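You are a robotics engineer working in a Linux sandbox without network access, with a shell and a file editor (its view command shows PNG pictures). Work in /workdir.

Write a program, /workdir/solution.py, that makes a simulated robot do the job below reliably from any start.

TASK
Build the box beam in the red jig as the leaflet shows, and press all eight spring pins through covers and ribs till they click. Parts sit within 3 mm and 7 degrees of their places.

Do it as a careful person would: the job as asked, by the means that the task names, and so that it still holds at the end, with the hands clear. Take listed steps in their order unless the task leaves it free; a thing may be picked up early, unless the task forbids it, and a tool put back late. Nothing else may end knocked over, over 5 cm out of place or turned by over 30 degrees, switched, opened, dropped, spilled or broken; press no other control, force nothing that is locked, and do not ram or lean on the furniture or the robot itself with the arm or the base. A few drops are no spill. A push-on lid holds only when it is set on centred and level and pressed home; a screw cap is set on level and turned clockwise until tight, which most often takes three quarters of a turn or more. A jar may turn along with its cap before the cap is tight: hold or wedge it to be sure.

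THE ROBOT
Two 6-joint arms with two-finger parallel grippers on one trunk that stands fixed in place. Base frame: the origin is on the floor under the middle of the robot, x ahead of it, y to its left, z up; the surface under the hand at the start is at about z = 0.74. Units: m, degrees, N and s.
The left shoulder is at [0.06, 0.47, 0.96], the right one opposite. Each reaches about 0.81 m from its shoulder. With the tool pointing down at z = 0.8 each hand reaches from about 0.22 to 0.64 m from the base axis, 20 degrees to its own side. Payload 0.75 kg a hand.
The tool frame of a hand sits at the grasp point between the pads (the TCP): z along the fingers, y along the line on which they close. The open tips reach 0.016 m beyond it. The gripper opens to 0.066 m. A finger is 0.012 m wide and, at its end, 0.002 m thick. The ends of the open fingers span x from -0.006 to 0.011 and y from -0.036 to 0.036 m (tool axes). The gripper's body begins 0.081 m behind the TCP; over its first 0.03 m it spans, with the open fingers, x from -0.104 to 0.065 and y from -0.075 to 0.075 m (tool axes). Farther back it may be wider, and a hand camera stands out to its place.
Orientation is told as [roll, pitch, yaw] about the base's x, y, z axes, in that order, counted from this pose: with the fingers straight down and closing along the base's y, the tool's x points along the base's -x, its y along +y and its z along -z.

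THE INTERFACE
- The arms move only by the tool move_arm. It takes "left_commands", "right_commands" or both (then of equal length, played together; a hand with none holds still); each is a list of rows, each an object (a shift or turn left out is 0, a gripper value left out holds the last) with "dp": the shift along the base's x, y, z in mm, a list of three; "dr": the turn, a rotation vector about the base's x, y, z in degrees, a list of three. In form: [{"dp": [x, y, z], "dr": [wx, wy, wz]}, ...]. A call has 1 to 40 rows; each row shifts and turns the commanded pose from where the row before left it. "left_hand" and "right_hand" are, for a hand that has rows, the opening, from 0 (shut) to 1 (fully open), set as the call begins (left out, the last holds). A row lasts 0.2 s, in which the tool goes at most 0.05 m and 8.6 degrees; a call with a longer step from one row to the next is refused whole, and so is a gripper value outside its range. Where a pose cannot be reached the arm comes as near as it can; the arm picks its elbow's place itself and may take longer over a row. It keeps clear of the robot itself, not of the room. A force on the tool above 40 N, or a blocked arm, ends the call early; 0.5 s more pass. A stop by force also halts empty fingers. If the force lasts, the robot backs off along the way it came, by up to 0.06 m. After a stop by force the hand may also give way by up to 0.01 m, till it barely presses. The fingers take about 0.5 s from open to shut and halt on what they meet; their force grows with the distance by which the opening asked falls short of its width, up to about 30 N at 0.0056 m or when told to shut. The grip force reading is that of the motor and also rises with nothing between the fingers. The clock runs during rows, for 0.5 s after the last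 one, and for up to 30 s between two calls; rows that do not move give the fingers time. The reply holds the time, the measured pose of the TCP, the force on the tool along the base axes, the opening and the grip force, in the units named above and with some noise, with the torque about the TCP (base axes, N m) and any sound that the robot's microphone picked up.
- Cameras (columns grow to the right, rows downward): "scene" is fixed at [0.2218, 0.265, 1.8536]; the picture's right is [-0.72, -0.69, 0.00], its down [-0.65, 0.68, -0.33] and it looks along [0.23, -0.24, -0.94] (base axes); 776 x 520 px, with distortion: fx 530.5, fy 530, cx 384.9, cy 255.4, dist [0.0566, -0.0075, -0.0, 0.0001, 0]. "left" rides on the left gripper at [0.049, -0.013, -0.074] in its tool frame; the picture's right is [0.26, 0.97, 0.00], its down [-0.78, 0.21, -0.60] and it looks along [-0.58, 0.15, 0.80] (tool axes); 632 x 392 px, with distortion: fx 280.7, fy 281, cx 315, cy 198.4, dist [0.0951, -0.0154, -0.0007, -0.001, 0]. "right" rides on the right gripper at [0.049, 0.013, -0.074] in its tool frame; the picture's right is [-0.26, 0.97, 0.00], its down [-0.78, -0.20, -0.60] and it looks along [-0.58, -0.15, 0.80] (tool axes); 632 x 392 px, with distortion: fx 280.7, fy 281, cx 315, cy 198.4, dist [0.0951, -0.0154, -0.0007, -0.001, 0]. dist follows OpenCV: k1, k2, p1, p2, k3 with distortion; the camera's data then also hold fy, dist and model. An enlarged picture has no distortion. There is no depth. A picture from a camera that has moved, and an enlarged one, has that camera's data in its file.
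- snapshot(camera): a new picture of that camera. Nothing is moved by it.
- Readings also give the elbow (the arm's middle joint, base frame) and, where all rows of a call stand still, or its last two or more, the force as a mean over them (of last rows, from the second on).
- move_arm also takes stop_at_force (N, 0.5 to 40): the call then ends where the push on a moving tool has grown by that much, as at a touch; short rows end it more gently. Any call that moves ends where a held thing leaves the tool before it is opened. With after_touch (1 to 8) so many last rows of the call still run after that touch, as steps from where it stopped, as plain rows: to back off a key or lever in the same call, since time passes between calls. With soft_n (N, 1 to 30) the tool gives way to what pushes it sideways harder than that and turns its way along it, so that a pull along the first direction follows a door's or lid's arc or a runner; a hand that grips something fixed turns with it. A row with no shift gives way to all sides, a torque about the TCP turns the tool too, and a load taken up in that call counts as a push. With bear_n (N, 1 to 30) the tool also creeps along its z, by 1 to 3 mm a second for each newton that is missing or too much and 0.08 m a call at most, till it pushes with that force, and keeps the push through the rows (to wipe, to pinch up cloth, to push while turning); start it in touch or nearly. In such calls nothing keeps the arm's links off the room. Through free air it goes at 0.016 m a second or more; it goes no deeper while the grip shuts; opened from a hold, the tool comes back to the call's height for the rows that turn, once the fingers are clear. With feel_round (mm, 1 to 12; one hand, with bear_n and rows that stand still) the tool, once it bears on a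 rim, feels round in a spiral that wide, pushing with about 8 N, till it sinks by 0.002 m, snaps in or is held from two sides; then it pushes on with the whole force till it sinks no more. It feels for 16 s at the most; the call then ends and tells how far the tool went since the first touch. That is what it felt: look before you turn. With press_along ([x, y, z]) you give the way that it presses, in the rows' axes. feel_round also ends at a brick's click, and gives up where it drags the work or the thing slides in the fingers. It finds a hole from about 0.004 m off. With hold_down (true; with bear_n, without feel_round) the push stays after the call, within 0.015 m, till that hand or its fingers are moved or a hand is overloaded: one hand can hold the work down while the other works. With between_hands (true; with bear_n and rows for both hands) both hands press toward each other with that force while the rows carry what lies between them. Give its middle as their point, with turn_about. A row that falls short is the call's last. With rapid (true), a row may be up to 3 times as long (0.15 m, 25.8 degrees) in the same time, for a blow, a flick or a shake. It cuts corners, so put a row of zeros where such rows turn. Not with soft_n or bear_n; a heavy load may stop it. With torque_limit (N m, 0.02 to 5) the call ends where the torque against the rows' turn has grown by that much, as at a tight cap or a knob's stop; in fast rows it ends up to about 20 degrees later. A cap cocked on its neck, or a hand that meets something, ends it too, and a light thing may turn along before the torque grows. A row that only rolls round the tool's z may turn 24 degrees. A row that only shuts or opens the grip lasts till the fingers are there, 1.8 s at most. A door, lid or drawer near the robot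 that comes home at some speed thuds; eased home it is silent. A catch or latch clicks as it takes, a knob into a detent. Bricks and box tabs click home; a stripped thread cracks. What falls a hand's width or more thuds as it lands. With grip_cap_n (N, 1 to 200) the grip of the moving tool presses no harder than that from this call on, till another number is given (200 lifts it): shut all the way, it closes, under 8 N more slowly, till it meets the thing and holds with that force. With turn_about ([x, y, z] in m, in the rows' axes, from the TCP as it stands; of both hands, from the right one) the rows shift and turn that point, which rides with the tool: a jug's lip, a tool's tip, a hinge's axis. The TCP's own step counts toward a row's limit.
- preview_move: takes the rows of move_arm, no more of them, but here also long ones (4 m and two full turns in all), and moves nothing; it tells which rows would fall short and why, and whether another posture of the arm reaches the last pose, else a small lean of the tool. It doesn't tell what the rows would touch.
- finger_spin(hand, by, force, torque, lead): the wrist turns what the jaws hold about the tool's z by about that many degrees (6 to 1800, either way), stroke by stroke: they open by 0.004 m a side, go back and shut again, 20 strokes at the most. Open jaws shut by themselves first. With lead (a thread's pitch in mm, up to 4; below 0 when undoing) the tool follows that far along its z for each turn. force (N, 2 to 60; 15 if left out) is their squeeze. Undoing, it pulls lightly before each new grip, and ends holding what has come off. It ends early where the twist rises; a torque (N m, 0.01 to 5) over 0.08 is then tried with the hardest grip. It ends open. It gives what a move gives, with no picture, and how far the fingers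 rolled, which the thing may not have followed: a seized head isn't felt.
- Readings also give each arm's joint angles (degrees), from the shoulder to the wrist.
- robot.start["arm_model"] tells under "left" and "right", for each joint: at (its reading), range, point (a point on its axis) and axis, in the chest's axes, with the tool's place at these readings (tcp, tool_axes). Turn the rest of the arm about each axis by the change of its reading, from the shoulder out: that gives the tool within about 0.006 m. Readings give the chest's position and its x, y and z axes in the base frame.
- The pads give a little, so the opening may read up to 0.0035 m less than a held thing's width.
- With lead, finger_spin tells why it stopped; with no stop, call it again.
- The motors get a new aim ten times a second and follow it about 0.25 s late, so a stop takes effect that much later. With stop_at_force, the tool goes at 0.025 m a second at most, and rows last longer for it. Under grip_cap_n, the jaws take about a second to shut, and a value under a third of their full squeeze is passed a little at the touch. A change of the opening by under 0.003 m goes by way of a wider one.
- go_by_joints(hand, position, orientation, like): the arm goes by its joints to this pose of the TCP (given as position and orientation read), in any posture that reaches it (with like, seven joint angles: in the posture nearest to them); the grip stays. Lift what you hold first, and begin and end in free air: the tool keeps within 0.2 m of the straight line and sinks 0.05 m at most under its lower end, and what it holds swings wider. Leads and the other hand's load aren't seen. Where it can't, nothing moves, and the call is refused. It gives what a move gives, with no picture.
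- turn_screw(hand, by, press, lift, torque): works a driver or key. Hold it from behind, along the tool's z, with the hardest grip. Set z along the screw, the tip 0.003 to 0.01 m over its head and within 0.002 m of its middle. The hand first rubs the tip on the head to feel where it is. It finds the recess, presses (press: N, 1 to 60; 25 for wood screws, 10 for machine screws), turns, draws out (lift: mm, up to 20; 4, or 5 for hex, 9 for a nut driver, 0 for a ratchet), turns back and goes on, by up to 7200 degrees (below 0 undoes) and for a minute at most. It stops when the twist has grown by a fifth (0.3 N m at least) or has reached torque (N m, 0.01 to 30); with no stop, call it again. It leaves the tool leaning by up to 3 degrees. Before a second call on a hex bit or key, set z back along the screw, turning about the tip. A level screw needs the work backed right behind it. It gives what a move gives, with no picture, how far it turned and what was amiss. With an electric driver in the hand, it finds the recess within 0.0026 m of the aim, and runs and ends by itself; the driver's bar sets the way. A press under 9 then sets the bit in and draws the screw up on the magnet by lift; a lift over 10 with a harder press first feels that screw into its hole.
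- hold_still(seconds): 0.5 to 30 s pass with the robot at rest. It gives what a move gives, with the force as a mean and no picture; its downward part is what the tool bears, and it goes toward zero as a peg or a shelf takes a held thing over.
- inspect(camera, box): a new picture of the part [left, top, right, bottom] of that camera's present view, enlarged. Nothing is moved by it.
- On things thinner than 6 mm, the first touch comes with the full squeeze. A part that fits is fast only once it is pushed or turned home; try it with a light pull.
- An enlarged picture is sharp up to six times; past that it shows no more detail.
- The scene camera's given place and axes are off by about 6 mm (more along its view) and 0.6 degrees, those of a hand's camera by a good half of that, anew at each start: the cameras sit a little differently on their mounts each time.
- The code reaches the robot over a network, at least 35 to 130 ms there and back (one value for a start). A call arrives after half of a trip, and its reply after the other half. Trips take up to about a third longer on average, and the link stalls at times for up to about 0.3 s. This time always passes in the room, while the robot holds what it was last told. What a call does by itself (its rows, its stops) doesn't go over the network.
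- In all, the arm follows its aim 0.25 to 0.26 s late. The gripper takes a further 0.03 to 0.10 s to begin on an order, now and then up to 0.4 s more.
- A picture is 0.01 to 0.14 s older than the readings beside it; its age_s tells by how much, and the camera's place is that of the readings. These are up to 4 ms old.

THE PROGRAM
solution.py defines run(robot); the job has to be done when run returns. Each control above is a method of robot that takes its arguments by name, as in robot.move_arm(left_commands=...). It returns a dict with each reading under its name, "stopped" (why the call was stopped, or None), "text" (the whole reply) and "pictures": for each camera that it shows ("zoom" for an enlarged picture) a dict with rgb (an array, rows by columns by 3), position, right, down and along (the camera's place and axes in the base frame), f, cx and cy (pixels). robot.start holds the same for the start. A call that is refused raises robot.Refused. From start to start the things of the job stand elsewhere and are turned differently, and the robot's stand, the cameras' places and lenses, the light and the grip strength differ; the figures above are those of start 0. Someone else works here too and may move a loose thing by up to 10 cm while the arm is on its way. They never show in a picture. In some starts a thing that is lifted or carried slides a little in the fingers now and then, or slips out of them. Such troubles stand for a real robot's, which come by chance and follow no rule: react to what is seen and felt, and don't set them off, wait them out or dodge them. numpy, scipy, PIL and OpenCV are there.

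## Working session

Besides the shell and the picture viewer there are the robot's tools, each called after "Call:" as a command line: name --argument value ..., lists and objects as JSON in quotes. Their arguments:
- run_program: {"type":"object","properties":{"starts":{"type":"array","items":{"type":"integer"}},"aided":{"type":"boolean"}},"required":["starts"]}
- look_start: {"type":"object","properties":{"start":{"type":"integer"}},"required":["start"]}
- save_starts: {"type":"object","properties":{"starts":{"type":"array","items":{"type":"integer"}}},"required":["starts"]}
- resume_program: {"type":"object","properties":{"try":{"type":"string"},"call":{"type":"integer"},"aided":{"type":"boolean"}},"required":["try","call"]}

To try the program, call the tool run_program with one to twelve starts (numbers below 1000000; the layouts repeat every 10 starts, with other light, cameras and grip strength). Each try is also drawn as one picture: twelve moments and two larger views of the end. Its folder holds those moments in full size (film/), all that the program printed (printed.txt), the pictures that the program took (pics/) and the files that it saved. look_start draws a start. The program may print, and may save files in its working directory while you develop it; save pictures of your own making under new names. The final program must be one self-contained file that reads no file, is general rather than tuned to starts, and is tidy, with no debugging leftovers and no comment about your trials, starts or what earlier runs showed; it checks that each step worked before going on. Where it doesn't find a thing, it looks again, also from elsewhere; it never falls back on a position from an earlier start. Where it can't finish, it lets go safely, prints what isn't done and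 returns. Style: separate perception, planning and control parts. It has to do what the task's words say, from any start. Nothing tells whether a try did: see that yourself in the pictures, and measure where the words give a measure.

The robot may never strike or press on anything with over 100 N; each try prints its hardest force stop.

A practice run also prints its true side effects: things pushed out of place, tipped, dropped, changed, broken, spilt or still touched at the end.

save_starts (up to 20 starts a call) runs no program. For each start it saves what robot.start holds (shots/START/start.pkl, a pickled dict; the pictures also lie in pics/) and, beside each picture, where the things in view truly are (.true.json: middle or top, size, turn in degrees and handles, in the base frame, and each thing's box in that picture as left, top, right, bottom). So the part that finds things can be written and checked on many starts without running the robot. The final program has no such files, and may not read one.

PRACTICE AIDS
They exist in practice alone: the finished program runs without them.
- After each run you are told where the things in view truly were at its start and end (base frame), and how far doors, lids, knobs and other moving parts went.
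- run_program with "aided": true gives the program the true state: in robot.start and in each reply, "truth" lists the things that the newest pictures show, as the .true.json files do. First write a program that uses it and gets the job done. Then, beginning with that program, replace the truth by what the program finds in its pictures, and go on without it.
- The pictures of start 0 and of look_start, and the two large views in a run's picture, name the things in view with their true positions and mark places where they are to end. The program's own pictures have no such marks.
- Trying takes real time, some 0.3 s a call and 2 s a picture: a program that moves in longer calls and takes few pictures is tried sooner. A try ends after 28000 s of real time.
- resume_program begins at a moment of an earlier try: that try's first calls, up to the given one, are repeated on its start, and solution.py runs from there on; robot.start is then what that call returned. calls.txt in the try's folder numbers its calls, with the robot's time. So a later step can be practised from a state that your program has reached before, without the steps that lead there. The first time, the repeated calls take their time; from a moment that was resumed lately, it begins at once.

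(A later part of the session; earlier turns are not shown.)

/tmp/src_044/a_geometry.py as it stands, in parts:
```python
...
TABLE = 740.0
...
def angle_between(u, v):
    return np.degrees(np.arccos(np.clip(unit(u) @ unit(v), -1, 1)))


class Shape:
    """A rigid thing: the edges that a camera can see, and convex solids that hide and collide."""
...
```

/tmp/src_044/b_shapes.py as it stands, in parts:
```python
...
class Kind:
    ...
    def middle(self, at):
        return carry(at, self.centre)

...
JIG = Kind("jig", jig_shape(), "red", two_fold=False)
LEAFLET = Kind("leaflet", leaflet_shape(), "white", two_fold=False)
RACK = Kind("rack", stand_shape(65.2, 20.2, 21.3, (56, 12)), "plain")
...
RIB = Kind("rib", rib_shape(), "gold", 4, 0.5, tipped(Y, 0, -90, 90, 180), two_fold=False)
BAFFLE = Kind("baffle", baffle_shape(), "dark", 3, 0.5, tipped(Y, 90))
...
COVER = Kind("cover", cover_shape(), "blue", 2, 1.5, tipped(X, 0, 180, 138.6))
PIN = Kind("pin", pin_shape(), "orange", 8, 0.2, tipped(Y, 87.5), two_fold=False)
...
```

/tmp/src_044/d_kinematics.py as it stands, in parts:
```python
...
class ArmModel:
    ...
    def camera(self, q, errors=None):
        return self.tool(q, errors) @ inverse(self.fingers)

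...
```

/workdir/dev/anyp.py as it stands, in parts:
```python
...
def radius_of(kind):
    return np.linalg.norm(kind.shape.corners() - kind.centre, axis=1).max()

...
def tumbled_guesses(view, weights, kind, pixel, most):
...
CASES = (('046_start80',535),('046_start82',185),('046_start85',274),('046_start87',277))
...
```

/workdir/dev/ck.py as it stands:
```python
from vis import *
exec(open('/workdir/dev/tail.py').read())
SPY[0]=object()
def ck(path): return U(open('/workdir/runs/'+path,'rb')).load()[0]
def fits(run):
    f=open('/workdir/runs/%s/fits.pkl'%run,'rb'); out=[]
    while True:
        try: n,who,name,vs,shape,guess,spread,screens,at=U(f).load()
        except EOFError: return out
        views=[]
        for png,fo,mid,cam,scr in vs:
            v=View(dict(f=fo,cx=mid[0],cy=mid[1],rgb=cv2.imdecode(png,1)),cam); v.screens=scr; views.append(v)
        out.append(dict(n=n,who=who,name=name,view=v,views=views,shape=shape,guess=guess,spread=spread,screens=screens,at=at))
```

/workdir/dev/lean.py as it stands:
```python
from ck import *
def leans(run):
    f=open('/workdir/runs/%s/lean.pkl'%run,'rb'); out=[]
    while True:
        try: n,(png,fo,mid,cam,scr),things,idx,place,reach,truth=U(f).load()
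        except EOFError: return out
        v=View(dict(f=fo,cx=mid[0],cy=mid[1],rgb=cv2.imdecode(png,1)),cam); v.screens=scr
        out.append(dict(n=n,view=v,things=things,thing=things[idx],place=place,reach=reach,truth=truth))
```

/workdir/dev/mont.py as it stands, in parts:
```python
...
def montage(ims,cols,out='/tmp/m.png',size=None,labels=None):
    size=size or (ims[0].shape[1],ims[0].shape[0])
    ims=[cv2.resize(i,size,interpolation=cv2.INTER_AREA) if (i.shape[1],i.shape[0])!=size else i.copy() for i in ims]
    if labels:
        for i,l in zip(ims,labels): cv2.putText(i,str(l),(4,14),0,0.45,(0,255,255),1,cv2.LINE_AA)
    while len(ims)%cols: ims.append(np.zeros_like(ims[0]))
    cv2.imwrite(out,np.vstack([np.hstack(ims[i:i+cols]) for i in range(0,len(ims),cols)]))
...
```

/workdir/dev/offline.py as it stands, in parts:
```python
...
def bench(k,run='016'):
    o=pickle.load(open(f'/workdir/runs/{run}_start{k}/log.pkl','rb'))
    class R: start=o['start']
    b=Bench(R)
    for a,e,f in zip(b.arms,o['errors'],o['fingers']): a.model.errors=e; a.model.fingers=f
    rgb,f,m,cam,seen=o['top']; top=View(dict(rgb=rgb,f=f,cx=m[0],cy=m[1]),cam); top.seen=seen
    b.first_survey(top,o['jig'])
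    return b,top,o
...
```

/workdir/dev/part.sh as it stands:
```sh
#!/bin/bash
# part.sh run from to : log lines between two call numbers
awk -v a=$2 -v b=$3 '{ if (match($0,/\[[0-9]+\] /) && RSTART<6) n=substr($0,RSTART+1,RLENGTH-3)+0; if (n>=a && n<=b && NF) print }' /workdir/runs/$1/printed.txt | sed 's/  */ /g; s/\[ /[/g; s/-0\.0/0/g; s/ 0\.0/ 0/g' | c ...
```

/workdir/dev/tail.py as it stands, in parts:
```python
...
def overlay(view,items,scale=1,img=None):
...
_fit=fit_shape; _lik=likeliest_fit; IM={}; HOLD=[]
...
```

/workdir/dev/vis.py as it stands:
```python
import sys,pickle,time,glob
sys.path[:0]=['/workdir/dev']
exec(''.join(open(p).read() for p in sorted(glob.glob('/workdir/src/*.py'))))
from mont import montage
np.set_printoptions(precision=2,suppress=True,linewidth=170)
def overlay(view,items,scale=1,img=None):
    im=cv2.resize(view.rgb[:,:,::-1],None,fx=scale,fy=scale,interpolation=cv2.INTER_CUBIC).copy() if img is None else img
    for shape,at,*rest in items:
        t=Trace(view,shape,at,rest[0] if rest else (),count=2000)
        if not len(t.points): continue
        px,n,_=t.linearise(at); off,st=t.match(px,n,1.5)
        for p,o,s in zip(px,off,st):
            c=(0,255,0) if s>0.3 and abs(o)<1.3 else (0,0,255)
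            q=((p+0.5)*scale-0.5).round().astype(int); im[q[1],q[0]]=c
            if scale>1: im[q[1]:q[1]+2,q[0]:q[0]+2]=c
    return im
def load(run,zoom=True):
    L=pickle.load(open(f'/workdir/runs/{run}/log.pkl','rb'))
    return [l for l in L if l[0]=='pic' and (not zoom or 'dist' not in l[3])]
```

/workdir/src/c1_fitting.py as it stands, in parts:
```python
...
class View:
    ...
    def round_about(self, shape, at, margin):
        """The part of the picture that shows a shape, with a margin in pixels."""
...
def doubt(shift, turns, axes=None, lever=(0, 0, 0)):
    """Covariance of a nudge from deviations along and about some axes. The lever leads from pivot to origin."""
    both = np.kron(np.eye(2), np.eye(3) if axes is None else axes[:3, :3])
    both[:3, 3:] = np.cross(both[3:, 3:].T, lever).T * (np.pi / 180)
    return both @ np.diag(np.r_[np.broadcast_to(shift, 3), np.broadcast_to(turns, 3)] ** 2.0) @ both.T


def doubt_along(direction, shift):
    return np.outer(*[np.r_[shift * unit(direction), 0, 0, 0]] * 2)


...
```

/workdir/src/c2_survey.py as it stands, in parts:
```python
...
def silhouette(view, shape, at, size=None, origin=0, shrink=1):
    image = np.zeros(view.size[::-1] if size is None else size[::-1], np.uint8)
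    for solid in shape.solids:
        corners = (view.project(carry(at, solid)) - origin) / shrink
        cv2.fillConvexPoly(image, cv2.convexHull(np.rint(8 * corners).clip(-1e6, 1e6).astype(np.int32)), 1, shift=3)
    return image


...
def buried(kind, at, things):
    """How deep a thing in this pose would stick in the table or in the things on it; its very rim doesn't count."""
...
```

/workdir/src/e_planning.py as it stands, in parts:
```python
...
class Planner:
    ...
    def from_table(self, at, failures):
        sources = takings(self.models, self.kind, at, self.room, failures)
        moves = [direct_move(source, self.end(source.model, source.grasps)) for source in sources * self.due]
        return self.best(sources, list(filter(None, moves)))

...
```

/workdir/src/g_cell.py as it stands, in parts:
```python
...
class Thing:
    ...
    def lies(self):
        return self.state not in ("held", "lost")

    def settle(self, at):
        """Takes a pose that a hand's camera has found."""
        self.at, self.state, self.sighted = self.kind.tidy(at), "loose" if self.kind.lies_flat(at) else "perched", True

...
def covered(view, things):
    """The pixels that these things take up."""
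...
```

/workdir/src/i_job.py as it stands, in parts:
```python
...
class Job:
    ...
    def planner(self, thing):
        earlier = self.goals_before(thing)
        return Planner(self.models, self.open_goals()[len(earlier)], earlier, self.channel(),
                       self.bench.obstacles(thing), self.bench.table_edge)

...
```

View /tmp/m.png

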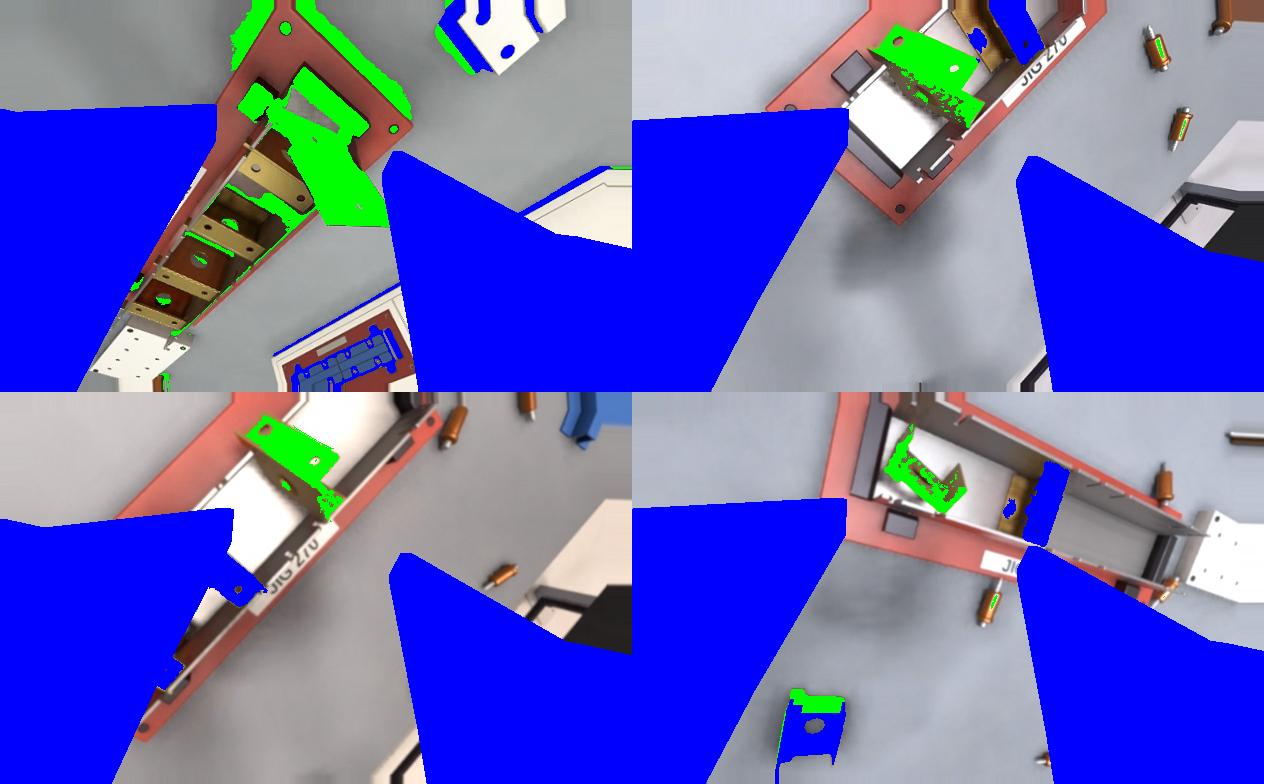

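```bash
cd /workdir/dev && cat > anyp2.py <<'E'
from anyp import *
def hsv(view):
    rgb = cv2.GaussianBlur(view.rgb, (0, 0), 1.0).astype(np.float32)
    samples = rgb[::8, ::8][view.seen[::8, ::8]]
    dull = samples[(np.ptp(samples, axis=1) < 0.3 * samples.max(1)) & (samples.max(1) > 60)]
    table = np.median(dull if len(dull) > 50 else samples, axis=0)
    balanced = rgb * np.sqrt(table.mean() / table).astype(np.float32)
    hue, saturation, value = cv2.split(cv2.cvtColor(balanced, cv2.COLOR_RGB2HSV))
    return hue,saturation,value/table.mean()
BLOCKS=Shape(); BLOCKS.solids=JIG.shape.solids[1:]
def weights_of(view, kind, things):
    fingers = cv2.dilate(silhouette(view, *view.screens[0]), np.ones((9, 9))) > 0
    view.seen = ~fingers
    h,s,v=hsv(view)
    mask = {RIB:(h>26)&(h<70)&(s>np.where(v>1.4,0.08,0.25))&(v>0.12), BAFFLE:(v<0.6)&(s<0.4), COVER:(h>200)&(h<235)&(s>0.33)&(v>0.15)}[kind]
    known = covered(view, [t for t in things if t.kind is kind or t.kind in (LEAFLET, RACK, PIN)])
    if kind is BAFFLE:
        known |= cv2.dilate(silhouette(view, BLOCKS, [t for t in things if t.kind is JIG][0].at),np.ones((7,7)))>0
    return np.where(fingers,0,np.where(mask,np.where(known,0.1,1),-0.7)).astype(np.float32)
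def peak(view,weights,kind):
    scale=view.f/(view.camera[2,3]-TABLE-40)
    blur=cv2.GaussianBlur(np.maximum(weights,0),(0,0),0.25*radius_of(kind)*scale)
    _,top,_,pixel=cv2.minMaxLoc(blur)
    return top,np.array(pixel,float)
def truth_off(l,kind,at):
    T=[(1000*np.array(t['centre']),t['yaw'],t['tilt']) for t in l['truth'] if kind.name in t['name']]
    c,yaw,tilt=min(T,key=lambda t:np.linalg.norm(t[0]-kind.middle(at)))
    return '%s tilt %.0f/%.0f'%(f1(kind.middle(at)-c),angle_between(at[:3,2],Z),tilt)
if __name__ == '__main__':
    ims=[]
    for run,n in CASES:
        l=[l for l in leans(run) if l['n']==n][0]
        v,kind=l['view'],l['thing'].kind
        things=[t for t in l['things'] if t is not l['thing']]
        screens=[(t.kind.shape,t.at) for t in things if t.lies()]
        t0=time.time()
        w=weights_of(v,kind,things); top,px=peak(v,w,kind)
        G_=tumbled_guesses(v,cv2.GaussianBlur(w,(0,0),1.8),kind,px,24); t1=time.time()
        res=[]
        for k,(score,g) in enumerate(G_):
            sight=kind.middle(g)-v.camera[:3,3]
            spread=doubt(2.5,7,lever=g[:3,3]-kind.middle(g))+doubt_along(sight,10)
            fit=_fit([v.round_about(kind.shape,g,30)],kind.shape,g,spread,screens,3)
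            res.append((fit.merit,k,score,fit))
        print(run,n,'peak %.2f'%top,px,'t %.1f %.1f'%(t1-t0,time.time()-t1))
        res.sort(key=lambda r:-r[0])
        for m,k,score,fit in res[:5]:
            print('   #%d score %.0f/%.0f merit %.2f n%d sil %.0f buried %.1f %s'%(k,score,G_[0][0],m,fit.points,(w*silhouette(v,kind.shape,fit.at)).sum(),buried(kind,fit.at,screens),truth_off(l,kind,fit.at)))
        ims.append(overlay(v,[(kind.shape,res[0][3].at,screens)]))
    montage(ims,2,'/tmp/m.png')
E
python3 anyp2.py
```

```text
Traceback (most recent call last):
  File "/workdir/dev/anyp2.py", line 43, in <module>
    fit=_fit([v.round_about(kind.shape,g,30)],kind.shape,g,spread,screens,3)
        ^^^^
NameError: name '_fit' is not defined. Did you mean: 'Fit'?
```

```bash
cd /workdir/dev && sed -i 's/^from anyp import \*/from anyp import *\nimport ck as _ck; _fit=_ck._fit/' anyp2.py && python3 anyp2.py
```

```text
046_start80 535 peak 0.64 [345. 200.] t 0.4 1.1
   #1 score 4507/4527 merit 0.46 n206 sil 5237 buried 2.5 [3.6 -1.4 -2.0] tilt 35/35
   #14 score 3880/4527 merit 0.44 n203 sil 5220 buried 3.3 [3.8 -1.7 -2.5] tilt 36/35
   #5 score 4345/4527 merit 0.26 n205 sil 4754 buried 8.0 [5.3 0.0 4.0] tilt 133/35
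   #22 score 3742/4527 merit 0.26 n193 sil 4468 buried 7.7 [2.5 -2.4 -7.7] tilt 29/35
   #0 score 4527/4527 merit 0.26 n193 sil 4377 buried 0.3 [9.8 -2.8 0.4] tilt 60/35
046_start82 185 peak 0.94 [296.  71.] t 0.3 1.5
   #8 score 3719/4100 merit 0.40 n265 sil 6068 buried 6.2 [-1.1 5.5 -0.0] tilt 45/44
   #0 score 4100/4100 merit 0.39 n265 sil 6033 buried 10.0 [-1.0 5.3 -0.9] tilt 43/44
   #15 score 3684/4100 merit 0.29 n240 sil 5748 buried 1.0 [-0.1 6.2 -0.1] tilt 143/44
   #1 score 4067/4100 merit 0.28 n244 sil 5732 buried -0.3 [-0.1 6.7 1.2] tilt 143/44
   #4 score 3880/4100 merit 0.27 n234 sil 5237 buried 16.7 [-0.1 6.6 0.4] tilt 143/44
046_start85 274 peak 0.99 [631. 151.] t 0.2 1.0
   #0 score 1317/1317 merit 0.26 n124 sil 3756 buried -43.8 [-204.3 -139.5 17.2] tilt 143/44
   #3 score 1253/1317 merit 0.19 n106 sil 3673 buried -40.7 [-207.9 -143.9 15.2] tilt 147/44
   #4 score 1242/1317 merit 0.18 n97 sil 3294 buried -41.7 [-211.3 -157.6 12.1] tilt 143/44
   #14 score 1184/1317 merit 0.18 n97 sil 3426 buried -38.2 [-211.3 -157.8 12.3] tilt 144/44
   #5 score 1236/1317 merit 0.16 n123 sil 3463 buried -42.4 [-213.3 -152.4 11.3] tilt 139/44
046_start87 277 peak 0.63 [302.  95.] t 0.3 1.3
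   #1 score 1618/1622 merit 0.39 n189 sil 2441 buried 2.0 [5.4 0.5 -2.2] tilt 87/87
   #8 score 1400/1622 merit 0.30 n118 sil 910 buried 17.2 [-1.8 -4.8 -12.3] tilt 105/87
   #0 score 1622/1622 merit 0.30 n172 sil 2345 buried 7.0 [5.9 -1.1 -6.5] tilt 91/87
   #15 score 1316/1622 merit 0.26 n96 sil 1876 buried 33.3 [1.5 -7.9 -37.2] tilt 164/87
   #2 score 1500/1622 merit 0.24 n143 sil 1097 buried 6.7 [-2.0 -3.2 -7.1] tilt 73/87
```

View /tmp/m.png

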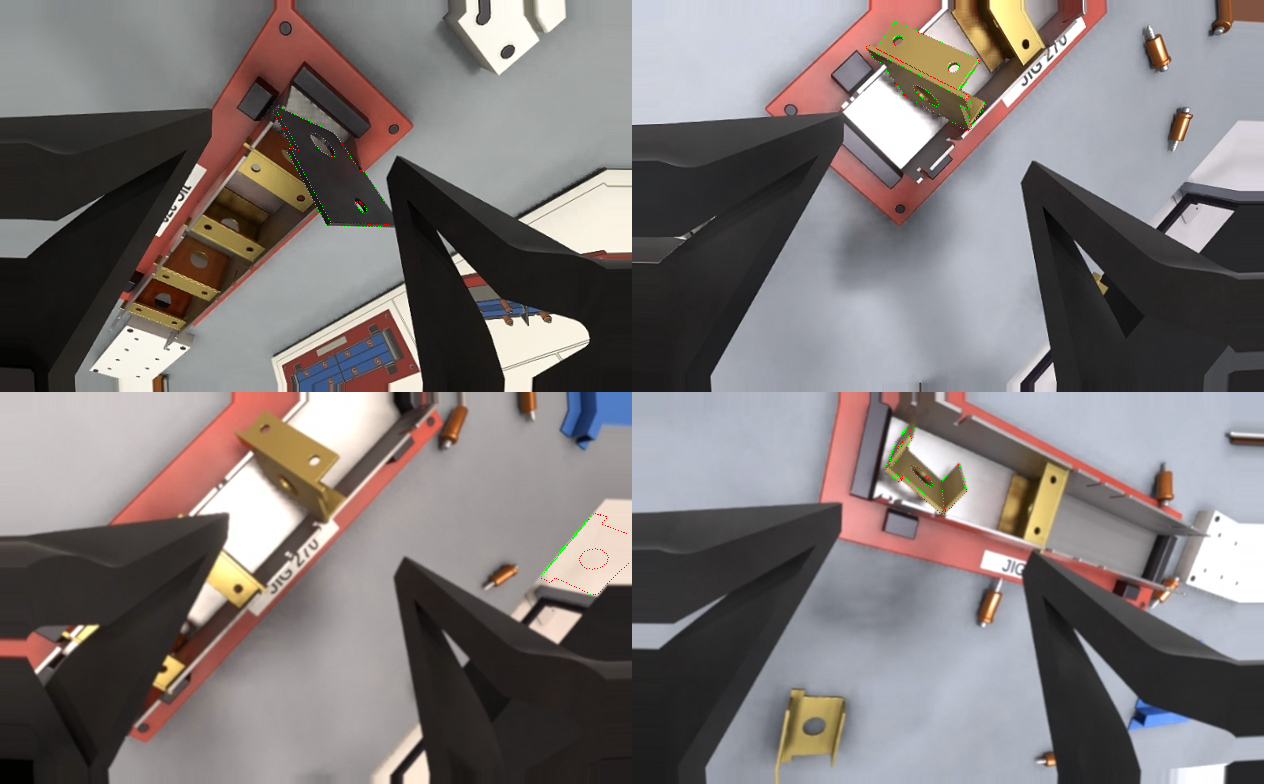

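```bash
cd /workdir/dev && cat > anyp3.py <<'E'
from anyp2 import *
import ck as _ck; _fit=_ck._fit
out=[]
for run,n in CASES:
    l=[l for l in leans(run) if l['n']==n][0]
    v,kind=l['view'],l['thing'].kind
    things=[t for t in l['things'] if t is not l['thing']]
    screens=[(t.kind.shape,t.at) for t in things if t.lies()]
    w=weights_of(v,kind,things); w[:,520:]=-0.7; top,px=peak(v,w,kind)
    res=[]
    for k,(score,g) in enumerate(tumbled_guesses(v,cv2.GaussianBlur(w,(0,0),1.8),kind,px,24)):
        spread=doubt(2.5,7,lever=g[:3,3]-kind.middle(g))+doubt_along(kind.middle(g)-v.camera[:3,3],10)
        res.append(_fit([v.round_about(kind.shape,g,30)],kind.shape,g,spread,screens,3))
    fit=max(res,key=lambda f:f.merit); print(run,'%.2f/%.2f'%(fit.support,fit.firmness),truth_off(l,kind,fit.at),buried(kind,fit.at,screens))
    job=ck(run+'/'+sorted((p.split('/')[-1] for p in glob.glob('/workdir/runs/%s/ck_*'%run)),key=lambda p:int(p[3:-4]))[-1])
    job.bench.things=l['things']; th=l['thing']; th.settle(fit.at)
    t0=time.time(); m=job.planner(th).from_table(th.at,0)
    print('  ',th.state,m and (m.side,round(m.cost,1),round(m.taking_cost,1),m.grasp.width,m.grasp.point,m.twist,m.opening,m.final,m.taker is not None,tilt(th.at@m.approach)),time.time()-t0)
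E
python3 anyp3.py; cd ..; bash dev/part.sh 046_start87 88 145 | grep -v 'glide\|seen_pl' | cut -c1-150 | sed -n 1,70p
```

```text
046_start80 0.49/0.41 [3.6 -1.4 -2.0] tilt 35/35 2.4845819802746973
   perched ('left', np.float64(1.0), np.float64(0.0), 2, array([ 0.,  0., 57.]), array([0, 0]), 22, True, False, 't7H') 0.0171511173248291
046_start82 0.41/0.38 [-1.1 5.5 -0.0] tilt 45/44 6.243522661135103
   perched ('left', np.float64(3.3), np.float64(2.5), 18, array([ 0., -8., 34.]), array([0, 0]), 38, False, False, 't13L') 1.9504306316375732
046_start85 0.45/0.44 [5.9 -3.6 -1.4] tilt 43/44 13.946385169928817
   perched ('right', np.float64(20.1), np.float64(7.1), 2, array([  3., -15.,  37.]), array([0, 0]), 22, False, True, 't68H') 2.479843854904175
046_start87 0.40/0.38 [5.4 0.5 -2.2] tilt 87/87 1.9732182625058385
   perched None 0.3873484134674072
 [89] look_at [560. -90. 773.] from [-173. 29. 151.]
 [89] set #0 0.67/0.55 0.67/0.56 d [0.0 -0.3 -0.4 0.1 0 0] TRUE[5.1 -0.3 -0.4]
=== checkpoint call 89 (goal 1) t=240 cpu=18
PICK rib [436. 301. 759.] by left t15H o38 w18 sk[0 0] cost 0.4 final False
 [93] resting_fit 0.71/0.67 n170 d [-1.5 0 -0.3 0 0 0.2] TRUE[3.7 -0.5 -0.3]
 [93] resting_fit 0.58/0.26 n140 d [-3.4 0.4 0 0 0 0] TRUE[1.8 -0.1 -0.1]
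 [93] resting_fit 0.51/0.25 n134 d [-3.4 0.4 0 0 0 0] TRUE[1.8 -0.1 0]
 [93] resting_fit 0.51/0.45 n165 d [-1.9 -2.0 -0.4 0 0 0.1] TRUE[3.2 -2.5 -0.5]
 [95] step h4 [-0.3 0.5 4.0] rot 0.4
 [96] step h0 [-1.5 0.9 -1.2] rot 0.7
 [97] grip 0 -> 15.7 force 33.2
 [99] hold #0 0.67/0.62 0.67/0.63 d [-0.5 -0.3 -0.1 0 -0.2 -0.1] TRUE[3.7 0.1 -0.9]
SET DOWN [360. 0. 740.] t16H
 [102] hold #0 0.65/0.60 0.67/0.64 d [-0.1 0.1 0.2 0.1 0.2 -0.1] TRUE[4.1 -1.3 -1.6]
 [104] step h3 [0.6 0.2 3.9] rot 0.3
 [105] step h-1 [0.0 -0.1 -1.0] rot 0.3
 [106] grip 38 -> 37.6 force 0.1
PICK rib [360. -0. 759.] by right t42L o38 w18 sk[0 0] cost 0.4 final True
 [112] resting_fit 0.57/0.52 n208 d [0.3 1.3 -0.5 -0.1 -0.1 -0.1] TRUE[4.6 -0.8 -0.5]
 [112] resting_fit 0.47/0.39 n179 d [-1.7 2.0 -0.6 0 0 -0.1] TRUE[2.6 -0.1 -0.6]
 [112] resting_fit 0.44/0.37 n150 d [-1.9 2.1 -0.5 0 0 -0.4] TRUE[2.4 0 -0.5]
 [112] resting_fit 0.40/0.32 n184 d [-0.1 2.4 0 -0.1 0 -2.8] TRUE[4.3 0.4 0]
 [114] step h4 [0.5 -1.7 3.8] rot 0.3
 [115] step h0 [0.1 -0.5 -0.7] rot 0.4
 [116] grip 0 -> 16.8 force 32.8
 [118] hold #0 0.67/0.56 0.67/0.57 d [0.8 0.2 0.6 0.8 -0.6 -0.1] TRUE[5.3 -0.7 -0.6]
BUILD IN rib [33. 0. 2.] by right t42L bend 46
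DROP rib travel at [495.7 -37.8 855.2]
 [120] move_arm: heard: thud
!! [122] dropped on purpose
dropped on purpose
SURVEY baf[600 150 779] baf[600 190 779] baf[600 230 779] rib[531 136 759] rib[360 49 749] rib[569 304 759] rib[515 253 759] cov[462 -340 748] cov[387
PICK rib [515. 253. 759.] by left t15H o38 w18 sk[0 0] cost 0.4 final False
 [136] resting_fit 0.72/0.69 n169 d [-1.6 0.5 -0.4 0.1 0 0] TRUE[2.9 0.5 -0.4]
 [136] resting_fit 0.59/0.32 n142 d [-3.5 0 -0.1 0.1 0 -0.2] TRUE[1.0 0.1 -0.2]
 [136] resting_fit 0.52/0.31 n134 d [-3.4 0.1 -0.1 0.1 0 -0.2] TRUE[1.0 0.1 -0.1]
 [136] resting_fit 0.48/0.44 n166 d [-1.6 0.5 -0.3 0 0 -0.2] TRUE[2.9 0.6 -0.4]
 [138] step h4 [0.2 0.1 3.0] rot 0.5
 [139] step h0 [-0.5 0.6 -1.3] rot 0.4
 [140] grip 0 -> 11.4 force 33.0
 [141] grip 38 -> 38.5 force 0.1
!! [141] the fingers shut to 11 mm on the rib
the fingers shut to 11 mm on the rib
SURVEY baf[600 150 779] baf[600 190 779] baf[600 230 779] rib[531 136 759] rib[360 49 749] rib[569 304 759] rib[515 254 749] cov[462 -340 748] cov[387
PICK rib [569. 304. 759.] by left t15H o38 w18 sk[0 0] cost 0.4 final False
```

```bash
cd /workdir; bash dev/part.sh 046_start85 306 345 | grep -v 'glide\|seen_pl' | cut -c1-150; echo; bash dev/part.sh 046_start87 310 318 | grep -v 'glide\|seen_pl' | cut -c1-150;  bash dev/part.sh 046_start87 197 225 | grep -v 'glide\|seen_pl' | cut -c1-150; ls runs/046_start85/v3[0-4]*
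```

```text
 [307] resting_fit 0.68/0.59 n196 d [-0.7 -0.6 -0.5 -0.1 -0.1 0.1] TRUE[6.9 -1.4 -0.5]
 [307] resting_fit 0.47/0.45 n187 d [-0.6 -0.6 -0.2 -0.1 -0.1 0.1] TRUE[7.0 -1.5 -0.3]
 [307] resting_fit 0.27/0.22 n273 d [-1.0 -1.9 0.2 0 0 0] TRUE[6.5 -2.7 0.1]
 [307] resting_fit 0.27/0.15 n287 d [-1.1 -1.9 0.2 0 0 0] TRUE[6.4 -2.8 0.1]
 [309] step h4 [0.1 0 4.2] rot 0.4
 [310] step h0 [1.0 -0.8 -0.6] rot 0.3
 [311] grip 0 -> 56.1 force 32.4
!! [311] the fingers shut to 56 mm on the rib
the fingers shut to 56 mm on the rib
 [313] hold #0 0.79/0.75 0.79/0.74 d [-1.0 0.6 0.2 0.2 0.1 0.1] TRUE[7.1 -1.7 -0.6]
SET DOWN [375. -44. 740.] t48L
 [316] hold #0 0.68/0.61 0.71/0.59 d [-0.2 -0.5 -0.2 0 -0.1 0] TRUE[5.4 -4.5 0.6]
 [318] step h3 [0.1 -0.3 3.9] rot 0.2
 [319] step h-1 [1.3 -1.5 0.7] rot 0.2
 [320] grip 66.0 -> 66.2 force 0.1
PICK rib [376. -46. 759.] by left t32L o38 w18 sk[0 0] cost 0.2 final True
 [324] resting_fit 0.47/0.42 n232 d [2.1 0.9 0.5 -0.1 0 -0.1] TRUE[6.5 -2.6 0.5]
 [324] resting_fit 0.36/0.26 n224 d [2.5 0.9 -0.4 -0.2 -0.2 -0.2] TRUE[7.0 -2.7 -0.4]
 [324] resting_fit 0.28/0.22 n189 d [3.7 0.2 0.6 0.1 -0.1 1.6] TRUE[8.1 -3.3 0.6]
 [324] resting_fit 0.32/0.26 n203 d [1.9 0.7 0.5 0.1 -0.1 1.7] TRUE[6.3 -2.9 0.5]
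 [326] step h4 [1.2 -0.5 3.8] rot 0.8
 [327] step h0 [1.1 -0.8 1.1] rot 0.5
 [328] grip 0 -> 17.0 force 32.8
 [330] hold #0 0.49/0.46 0.49/0.46 0.49/0.46 d [0.1 -0.2 0.8 -0.6 0 -0.2] TRUE[7.0 -2.0 0.3]
BUILD IN rib [-33. 0. 2.] by left t32L bend 42
 [332] hold #0 0.44/0.40 0.45/0.40 0.45/0.40 d [-0.2 -0.1 0 -0.3 0.4 0.1] TRUE[6.1 -1.7 0.2]
 [334] step h51 [16.9 2.2 65.3] rot 3.7
 [335] step h47 [19.4 10.4 49.6] rot 5.5
 [337] step h51 [14.5 13.6 53.8] rot 3.1
 [338] step h47 [14.0 12.6 53.5] rot 4.1
 [340] step h51 [9.1 10.0 56.1] rot 1.9
 [341] move_arm: stopped in row 4 (left hand): the arm was blocked; the commanded pose is now the measured one
!! [341] the left arm's move ended early: stopped in row 4 (left hand): the arm was blocked; the commanded pose is now the measured one
the left arm's move ended early: stopped in row 4 (left hand): the arm was blocked; the commanded pose is now the measured one
 [343] hold #1 0.11/0.04 0.16/0.09 0.13/0.06 d [5.0 2.9 -1.2 2.8 -14.2 -3.6] TRUE[11.3 11.5 -18.8]
!! [343] the rib is not seen in the fingers
DISCARD rib

 [311] resting_fit 0.65/0.60 n316 d [-0.7 1.0 -0.7 0.1 0 0.2] TRUE[4.1 0.8 -0.7]
 [311] resting_fit 0.51/0.35 n307 d [-0.8 1.3 0.1 0 0 0.1] TRUE[4.1 1.1 0.1]
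 [311] resting_fit 0.47/0.20 n240 d [-2.7 0.6 -0.2 0.1 0 0.1] TRUE[2.2 0.4 -0.2]
 [311] resting_fit 0.44/0.18 n261 d [2.9 1.7 -0.2 0 0 0] TRUE[7.8 1.5 -0.2]
 [313] step h4 [-0.3 -0.1 4.3] rot 0.3
 [314] step h0 [0.8 -0.2 -1.2] rot 0.3
 [315] grip 0 -> 58.9 force 32.9
!! [315] the fingers shut to 59 mm on the rib
the fingers shut to 59 mm on the rib
 [316] move_arm: stopped in row 7 (left hand): the held thing left the tool; the commanded pose is now the measured one
!! [316] the left arm's move ended early: stopped in row 7 (left hand): the held thing left the tool; the commanded pose is now the measured one
the left arm's move ended early: stopped in row 7 (left hand): the held thing left the tool; the commanded pose is now the measured one
SEARCH ['rib']
 [201] resting_fit 0.54/0.48 n181 d [-0.8 0.7 0.2 -0.2 -0.1 0.3] TRUE[3.6 0.1 0.1]
 [201] resting_fit 0.49/0.31 n157 d [-1.0 1.5 -0.1 0 0 0.2] TRUE[3.5 0.9 -0.2]
 [201] resting_fit 0.31/0.24 n181 d [1.1 2.7 -0.6 0 0 0.5] TRUE[5.6 2.1 -0.6]
 [201] resting_fit 0.36/0.29 n212 d [1.3 0.8 0 -0.2 -0.1 0.6] TRUE[5.7 0.3 -0.1]
 [203] step h4 [1.1 -0.7 5.3] rot 0.7
 [204] step h0 [2.3 -0.5 0.7] rot 0.7
 [205] grip 0 -> 16.9 force 33.2
 [207] hold #0 0.54/0.45 0.55/0.47 d [0.5 -0.3 -0.1 -0.2 -0.6 0.1] TRUE[3.2 -0.6 -0.5]
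SET DOWN [448. 132. 740.] t32L
 [210] hold #0 0.61/0.54 0.61/0.54 d [-0.1 0.2 -0.4 0.1 0.3 0.1] TRUE[4.1 0.2 -0.6]
 [212] step h3 [-1.3 0.4 3.4] rot 0.4
 [213] step h-1 [0.7 -0.8 -0.8] rot 0.4
 [214] grip 38 -> 37.6 force 0.1
PICK rib [449. 131. 759.] by left t47L o38 w18 sk[0 0] cost 3.5 final True
 [218] resting_fit 0.52/0.50 n215 d [-1.6 -0.2 -0.6 -0.1 0.1 0.3] TRUE[3.5 0.1 -0.6]
 [218] resting_fit 0.46/0.38 n186 d [-0.5 1.4 -0.8 -0.1 0.1 0.2] TRUE[4.6 1.6 -0.8]
 [218] resting_fit 0.36/0.34 n162 d [-1.5 -0.1 -0.3 -0.3 0.2 0.3] TRUE[3.5 0 -0.3]
 [218] resting_fit 0.41/0.37 n172 d [-2.9 1.6 -0.2 -0.1 0.1 0] TRUE[2.2 1.8 -0.2]
 [220] step h4 [0.8 -1.2 3.0] rot 1.2
 [221] step h0 [0.3 0.8 -1.2] rot 1.2
 [222] grip 0 -> 16.8 force 32.6
 [223] move_arm: stopped in row 7 (left hand): the held thing left the tool; the commanded pose is now the measured one
!! [223] the left arm's move ended early: stopped in row 7 (left hand): the held thing left the tool; the commanded pose is now the measured one
the left arm's move ended early: stopped in row 7 (left hand): the held thing left the tool; the commanded pose is now the measured one
SURVEY baf[600 150 779] baf[600 190 779] baf[600 230 779] rib[447 126 759] rib[360 49 749] rib[515 254 749] cov[462 -340 748] cov[387 -382 748] pin[32
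PICK rib [447. 126. 759.] by left t47L o38 w18 sk[0 0] cost 3.5 final True
runs/046_start85/v300.jpg
runs/046_start85/v303.jpg
runs/046_start85/v305.jpg
runs/046_start85/v307.jpg
runs/046_start85/v313.jpg
runs/046_start85/v316.jpg
runs/046_start85/v324.jpg
runs/046_start85/v330.jpg
runs/046_start85/v332.jpg
runs/046_start85/v343.jpg
```

```bash
cd /workdir; cat src/f_arm.py
```

```text
# ======================================================================================
# CONTROL: the arms
# ======================================================================================


class Slack:
    """How far each joint trails its aim: a sag by gravity, and a play by friction. Learnt on the way."""

    def __init__(self):
        sag_per_load = [0, -0.217, -0.25, -0.4, -0.45, 0]
        play = [0.16, 0.35, 0.25, 0.12, 0.22, 0.12]
        play_per_load = [0, 0.095, 0.06, 0, 0, 0]
        self.terms = np.column_stack([sag_per_load, play, play_per_load, np.zeros(6), np.zeros(6)])
        self.doubts = np.array([np.diag([b, 0.15, d, 0.2, 0.05]) ** 2
                                for b, d in zip([0, .04, .08, .3, .3, 0], [0, .03, .05, .1, .1, 0])])

    @staticmethod
    def _features(load, sense):
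        return np.column_stack([load, sense, sense * np.abs(load), np.ones(6), sense])

    def lag(self, load, sense):
        return (self.terms * self._features(load, sense)).sum(1)

    def forget(self, distance):
        """Far from where they were learnt, the local terms count for less."""
        self.doubts[:, 3, 3] += min(distance / 200, 1) * 0.15 ** 2 + 0.01 ** 2
        self.doubts[:, 4, 4] += min(distance / 200, 1) * 0.05 ** 2 + 0.01 ** 2

    def learn(self, load, sense, lag, slid, noise):
        """A joint that slid shows its lag; one that stuck shows only that the lag is no smaller."""
        features = self._features(load, sense)
        surprise = lag - self.lag(load, sense)
        for joint in np.flatnonzero(slid | (surprise * sense > 0)):
            lever = self.doubts[joint] @ features[joint]
            gain = lever / (lever @ features[joint] + noise ** 2)
            self.terms[joint] += gain * surprise[joint]
            self.doubts[joint] -= np.outer(gain, lever)


class Setback(Exception):
    """A step did not work out; the message says what was seen or felt."""


class Arm:
    """Moves one arm to true poses, making up for its errors, its sag and its play."""

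    def __init__(self, robot, side):
        self.robot, self.side = robot, side
        self.model, self.slack = ArmModel(robot.start, side), Slack()
        self.linkage = self.model.linkage
        self.take(robot.start)
        self.command, self.aim, self.astray = self.read, self.q, True
        self.opening, self.load, self.parked, self.sounds = FULL_OPENING, None, False, []

    @property
    def tool(self):
        return self.model.tool(self.q)

    @property
    def width(self):
        return 1000 * float(self.reading("grip_width"))

    def holds_something(self):
        return self.width > EMPTY_WIDTH

    def reading(self, name):
        return np.array(self.reply[f"{self.side}_{name}"], float)

    @property
    def payload(self):
        return self.load.kind.weight if self.load else 0.0

    def loads(self, q):
        return self.linkage.loads(q, self.payload)

    def call(self, control, **arguments):
        """Calls one of the robot's controls, and notes what was heard."""
        try:
            reply = getattr(self.robot, control)(**arguments)
        except self.robot.Refused as refusal:
            self.command, self.aim, self.astray = self.read, self.q, True
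            raise Setback(f"{control} was refused: {refusal}") from refusal
        self.sounds += re.findall(r"\w+", " ".join(re.findall(r"heard:(.*)", reply["text"])))
        return reply

    def take(self, reply):
        self.reply, self.read = reply, read_pose(reply, self.side)
        self.q = self.linkage.blend(self.reading("joint angles")[USED_JOINTS], self.read)

    def look(self, box=None):
        """A picture of the hand's camera, placed by the arm's model, in which the fingers count as a screen."""
        if box is None:
            picture = self.call("snapshot", camera=self.side)["pictures"][self.side]
        else:
            picture = self.call("inspect", camera=self.side, box=box)["pictures"]["zoom"]
        self.read = told_camera(picture) @ self.model.told_fingers
        self.q = self.linkage.blend(self.q, self.read)
        view = View(picture, self.model.camera(self.q))
        view.screens = [(fingers_shape(self.width), self.tool)]
        return view

    def anchor(self):
        """Gives the robot an absolute command near the present pose, so that the commanded pose is known."""
        wanted = self.linkage.tool(self.q + self.slack.lag(self.loads(self.q), np.zeros(6)))
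        place = wanted[:3, 3].round()
        angles = Rotation.from_matrix(wanted[:3, :3] @ POINTING_DOWN).as_euler("xyz", degrees=True).round()
        self.take(self.call("go_by_joints", hand=self.side, position=(place / 1000).tolist(),
                            orientation=angles.tolist(), like=np.insert(self.q, 2, 0).round(1).tolist()))
        self.command = pose(place, Rotation.from_euler("xyz", angles, degrees=True).as_matrix() @ POINTING_DOWN)
        self.aim, self.astray = self.linkage.solve(self.command), False

    def send(self, commands, opening=None, **options):
        """Sends the commanded pose through these poses. The robot rounds each row's shift to tenths."""
        rows = []
        for command in commands:
            whole = gap(self.command, command)
            parts = int(max(np.linalg.norm(whole[:3]) / 48, np.linalg.norm(whole[3:]) / 8.3)) + 1
            for _ in range(parts):
                rows.append(np.r_[(whole[:3] / parts).round(1), (whole[3:] / parts).round(2)])
                self.command = nudged(self.command, rows[-1])
        if opening is not None and opening != self.opening:
            self.opening, options[f"{self.side}_hand"] = opening, min(opening / FULL_OPENING, 1.0)
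        self.aim, self.parked, before = self.linkage.solve(self.command), False, self.read
        for first in range(0, len(rows), 40):
            listed = [{"dp": row[:3].tolist(), "dr": row[3:].tolist()} for row in rows[first:first + 40]]
            self.take(self.call("move_arm", **{f"{self.side}_commands": listed}, **options))
            trouble = self.reply["stopped"] or ("out of reach" if "out of reach" in self.reply["text"] else None)
            if trouble:
                self.command, self.aim, self.astray = self.read, self.q, True
                raise Setback(f"the {self.side} arm's move ended early: {trouble}")
        self.slack.forget(np.linalg.norm(gap(before, self.read) * [1, 1, 1, 3, 3, 3]))

    def grip(self, opening, force=200):
        self.send([self.command], opening, grip_cap_n=force)

    def hold(self, thing, in_hand, grasp):
        self.load, thing.state, thing.in_hand, thing.grasp, thing.sighted = thing, "held", in_hand, grasp, False

    def carried(self, opening=None):
        """The hand and its load, each a (shape, pose in the tool's frame)."""
        hand = [(hand_shape(max(self.width, opening or 0) // 4 * 4 + 4, self.side), np.eye(4))]
        return hand + [(self.load.kind.shape, self.load.in_hand)] if self.load else hand

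    def travel(self, goal, room, opening=None):
        """Goes over the things to a tool pose."""
        if self.astray:
            self.anchor()
        self.sweep(plan_path(self.model, self.q, goal, self.carried(opening), room), opening=opening)

    def glide(self, *tools, **options):
        """Goes through tool poses along straight lines."""
        if np.linalg.norm(gap(tools[-1], self.model.tool(self.model.joints(tools[-1])))) > 3:
            raise Setback(f"the {self.side} arm doesn't reach there")
        legs = zip((self.tool,) + tools, tools)
        self.sweep([q for start, end in legs for q in straight(self.model, start, end, self.q)], **options)

    def miss(self, goal, point):
        """The way from a point of the tool to where it would be in the goal pose."""
        return carry(goal, point) - carry(self.tool, point)

    def height(self, goal, point):
        return -self.miss(goal, point)[2]

    def step_to(self, goal, point, height, free=True):
        """A fine step down, which takes a point of the tool to a height over its place in the goal pose.

        It draws the tool in only so far that the shoulder, whose play is wide, needn't turn back.
        """
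        shift = self.miss(goal, point) + height * Z
        shift[:2] *= 0.8 * (np.linalg.norm(shift[:2]) > 0.3)
        turn_per_shift = np.linalg.inv(self.linkage.jacobian(self.q))[1, :3]
        outward = unit(turn_per_shift * [1, 1, 0])
        forgone = np.clip(-(turn_per_shift @ shift) / (turn_per_shift @ outward), 0, max(-shift @ outward, 0))
        self.nudge(shift + forgone * outward, free)

    def lower(self, goal, point, heights, leeway, complaint):
        """Goes down by way of some heights over the goal pose, and complains if the tool stays behind twice."""
        for height in heights:
            for _ in range(2):
                self.step_to(goal, point, height, free=False)
                if self.height(goal, point) < height + leeway:
                    break
            else:
                raise Setback(f"{complaint}, {self.height(goal, point):.0f} mm short")

    def line_up(self, goal, point, height, within):
        """Comes down till a point of the tool is at a height over its place in the goal pose, and in line with it."""
        for _ in range(4):
            self.glide(shifted(goal, (height + 18) * Z), shifted(goal, (height + 9) * Z))
            self.step_to(goal, point, height + 4)
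            self.step_to(goal, point, height)
            if np.linalg.norm(self.miss(goal, point)[:2]) < within:
                break

    def press(self, force):
        """Pushes down with about this force (N), by aims that give each joint its share of it."""
        sinking = np.linalg.solve(self.linkage.jacobian(self.q), np.r_[-Z, 0, 0, 0])
        sense = np.clip(sinking / 0.04, -1, 1) * (force > 0)
        aim = self.q + self.slack.lag(self.linkage.loads(self.q, self.payload - force), sense)
        self.send([self.linkage.tool(step) for step in np.linspace(self.aim, aim, 4)[1:]])

    def park(self, room):
        """Swings the arm out to its side, clear of the work and of the scene camera's view."""
        if not self.parked:
            outward = 1 if self.side == "left" else -1
            place = self.linkage.shoulder + (70, 250 * outward, 60)
            self.travel(pose(place, about_z(75 * outward) @ POINTING_DOWN), room)
            self.parked = True

    def sweep(self, path, free=True, **options):
        """Takes the joints through the path's angles, to within a millimetre or two at the tool."""
        begin = passed = self.q
        aims, sense = [self.aim], np.zeros(6)
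        for q in self.model.spare_shoulder(self.q, path, self.payload):
            moving = np.abs(q - passed) > 0.03
            turned = moving & (np.sign(q - passed) != sense)
            sense, begin = np.where(turned, np.sign(q - passed), sense), np.where(turned, passed, begin)
            if turned.any():
                aims.append(np.where(moving, passed + self.slack.lag(self.loads(passed), sense), aims[-1]))
            aims.append(np.where(moving, q + self.slack.lag(self.loads(q), sense), aims[-1]))
            passed = np.where(moving, q, passed)
        self.send([self.linkage.tool(aim) for aim in paced(np.clip(aims, *self.linkage.limits.T))], **options)
        if free:
            self.slack.learn(self.loads(self.q), sense, self.aim - self.q, (self.q - begin) * sense > 0.2, 0.2)

    def nudge(self, shift, free=True, **options):
        """Shifts the tool finely. The command isn't turned, since small turns make the wrist jitter."""
        begin, start = self.q, self.linkage.tool(self.q)[:3, 3]
        shift = self.linkage.tool(self.model.joints(shifted(self.tool, shift)))[:3, 3] - start
        length = np.linalg.norm(shift)
        parts = [1 - rest / length for rest in (22, 12, 6, 2.2) if rest < length - 1.5] + [1]
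        q, aim, command, commands, sense = self.q, self.aim, self.command, [], np.zeros(6)
        for part in parts:
            load = self.loads(q)
            upper = np.maximum(self.slack.lag(load, np.ones(6)), aim - q)
            lower = np.minimum(self.slack.lag(load, -np.ones(6)), aim - q)
            moves, steers = self.linkage.jacobian(q)[:3], np.linalg.inv(self.linkage.jacobian(aim))[:, :3]
            wanted = start + part * shift - self.linkage.tool(q)[:3, 3]
            step = wanted.copy()
            for _ in range(40):
                lag = aim + steers @ step - q
                step += 0.6 * (wanted - moves @ (lag - np.clip(lag, lower, upper)))
                step = wanted + np.clip(step - wanted, [-5, -5, -22], [5, 5, 22])
            if part == 1 and np.linalg.norm(step) < 2:
                commands.append(shifted(command, step + 2.2 * Z))
            command = shifted(command, step)
            commands.append(command)
            aim = self.linkage.solve(command)
            slid = aim - q - np.clip(aim - q, lower, upper)
            turned = (np.abs(slid) > 0.01) & (np.sign(slid) != sense)
            sense, begin = np.where(turned, np.sign(slid), sense), np.where(turned, q, begin)
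            q = q + slid
        self.send(commands, **options)
        if free:
            sense = np.where(np.abs(self.q - begin) > 0.1, np.sign(self.q - begin), sense)
            self.slack.learn(self.loads(self.q), sense, self.aim - self.q, (self.q - begin) * sense > 0.1, 0.06)
```

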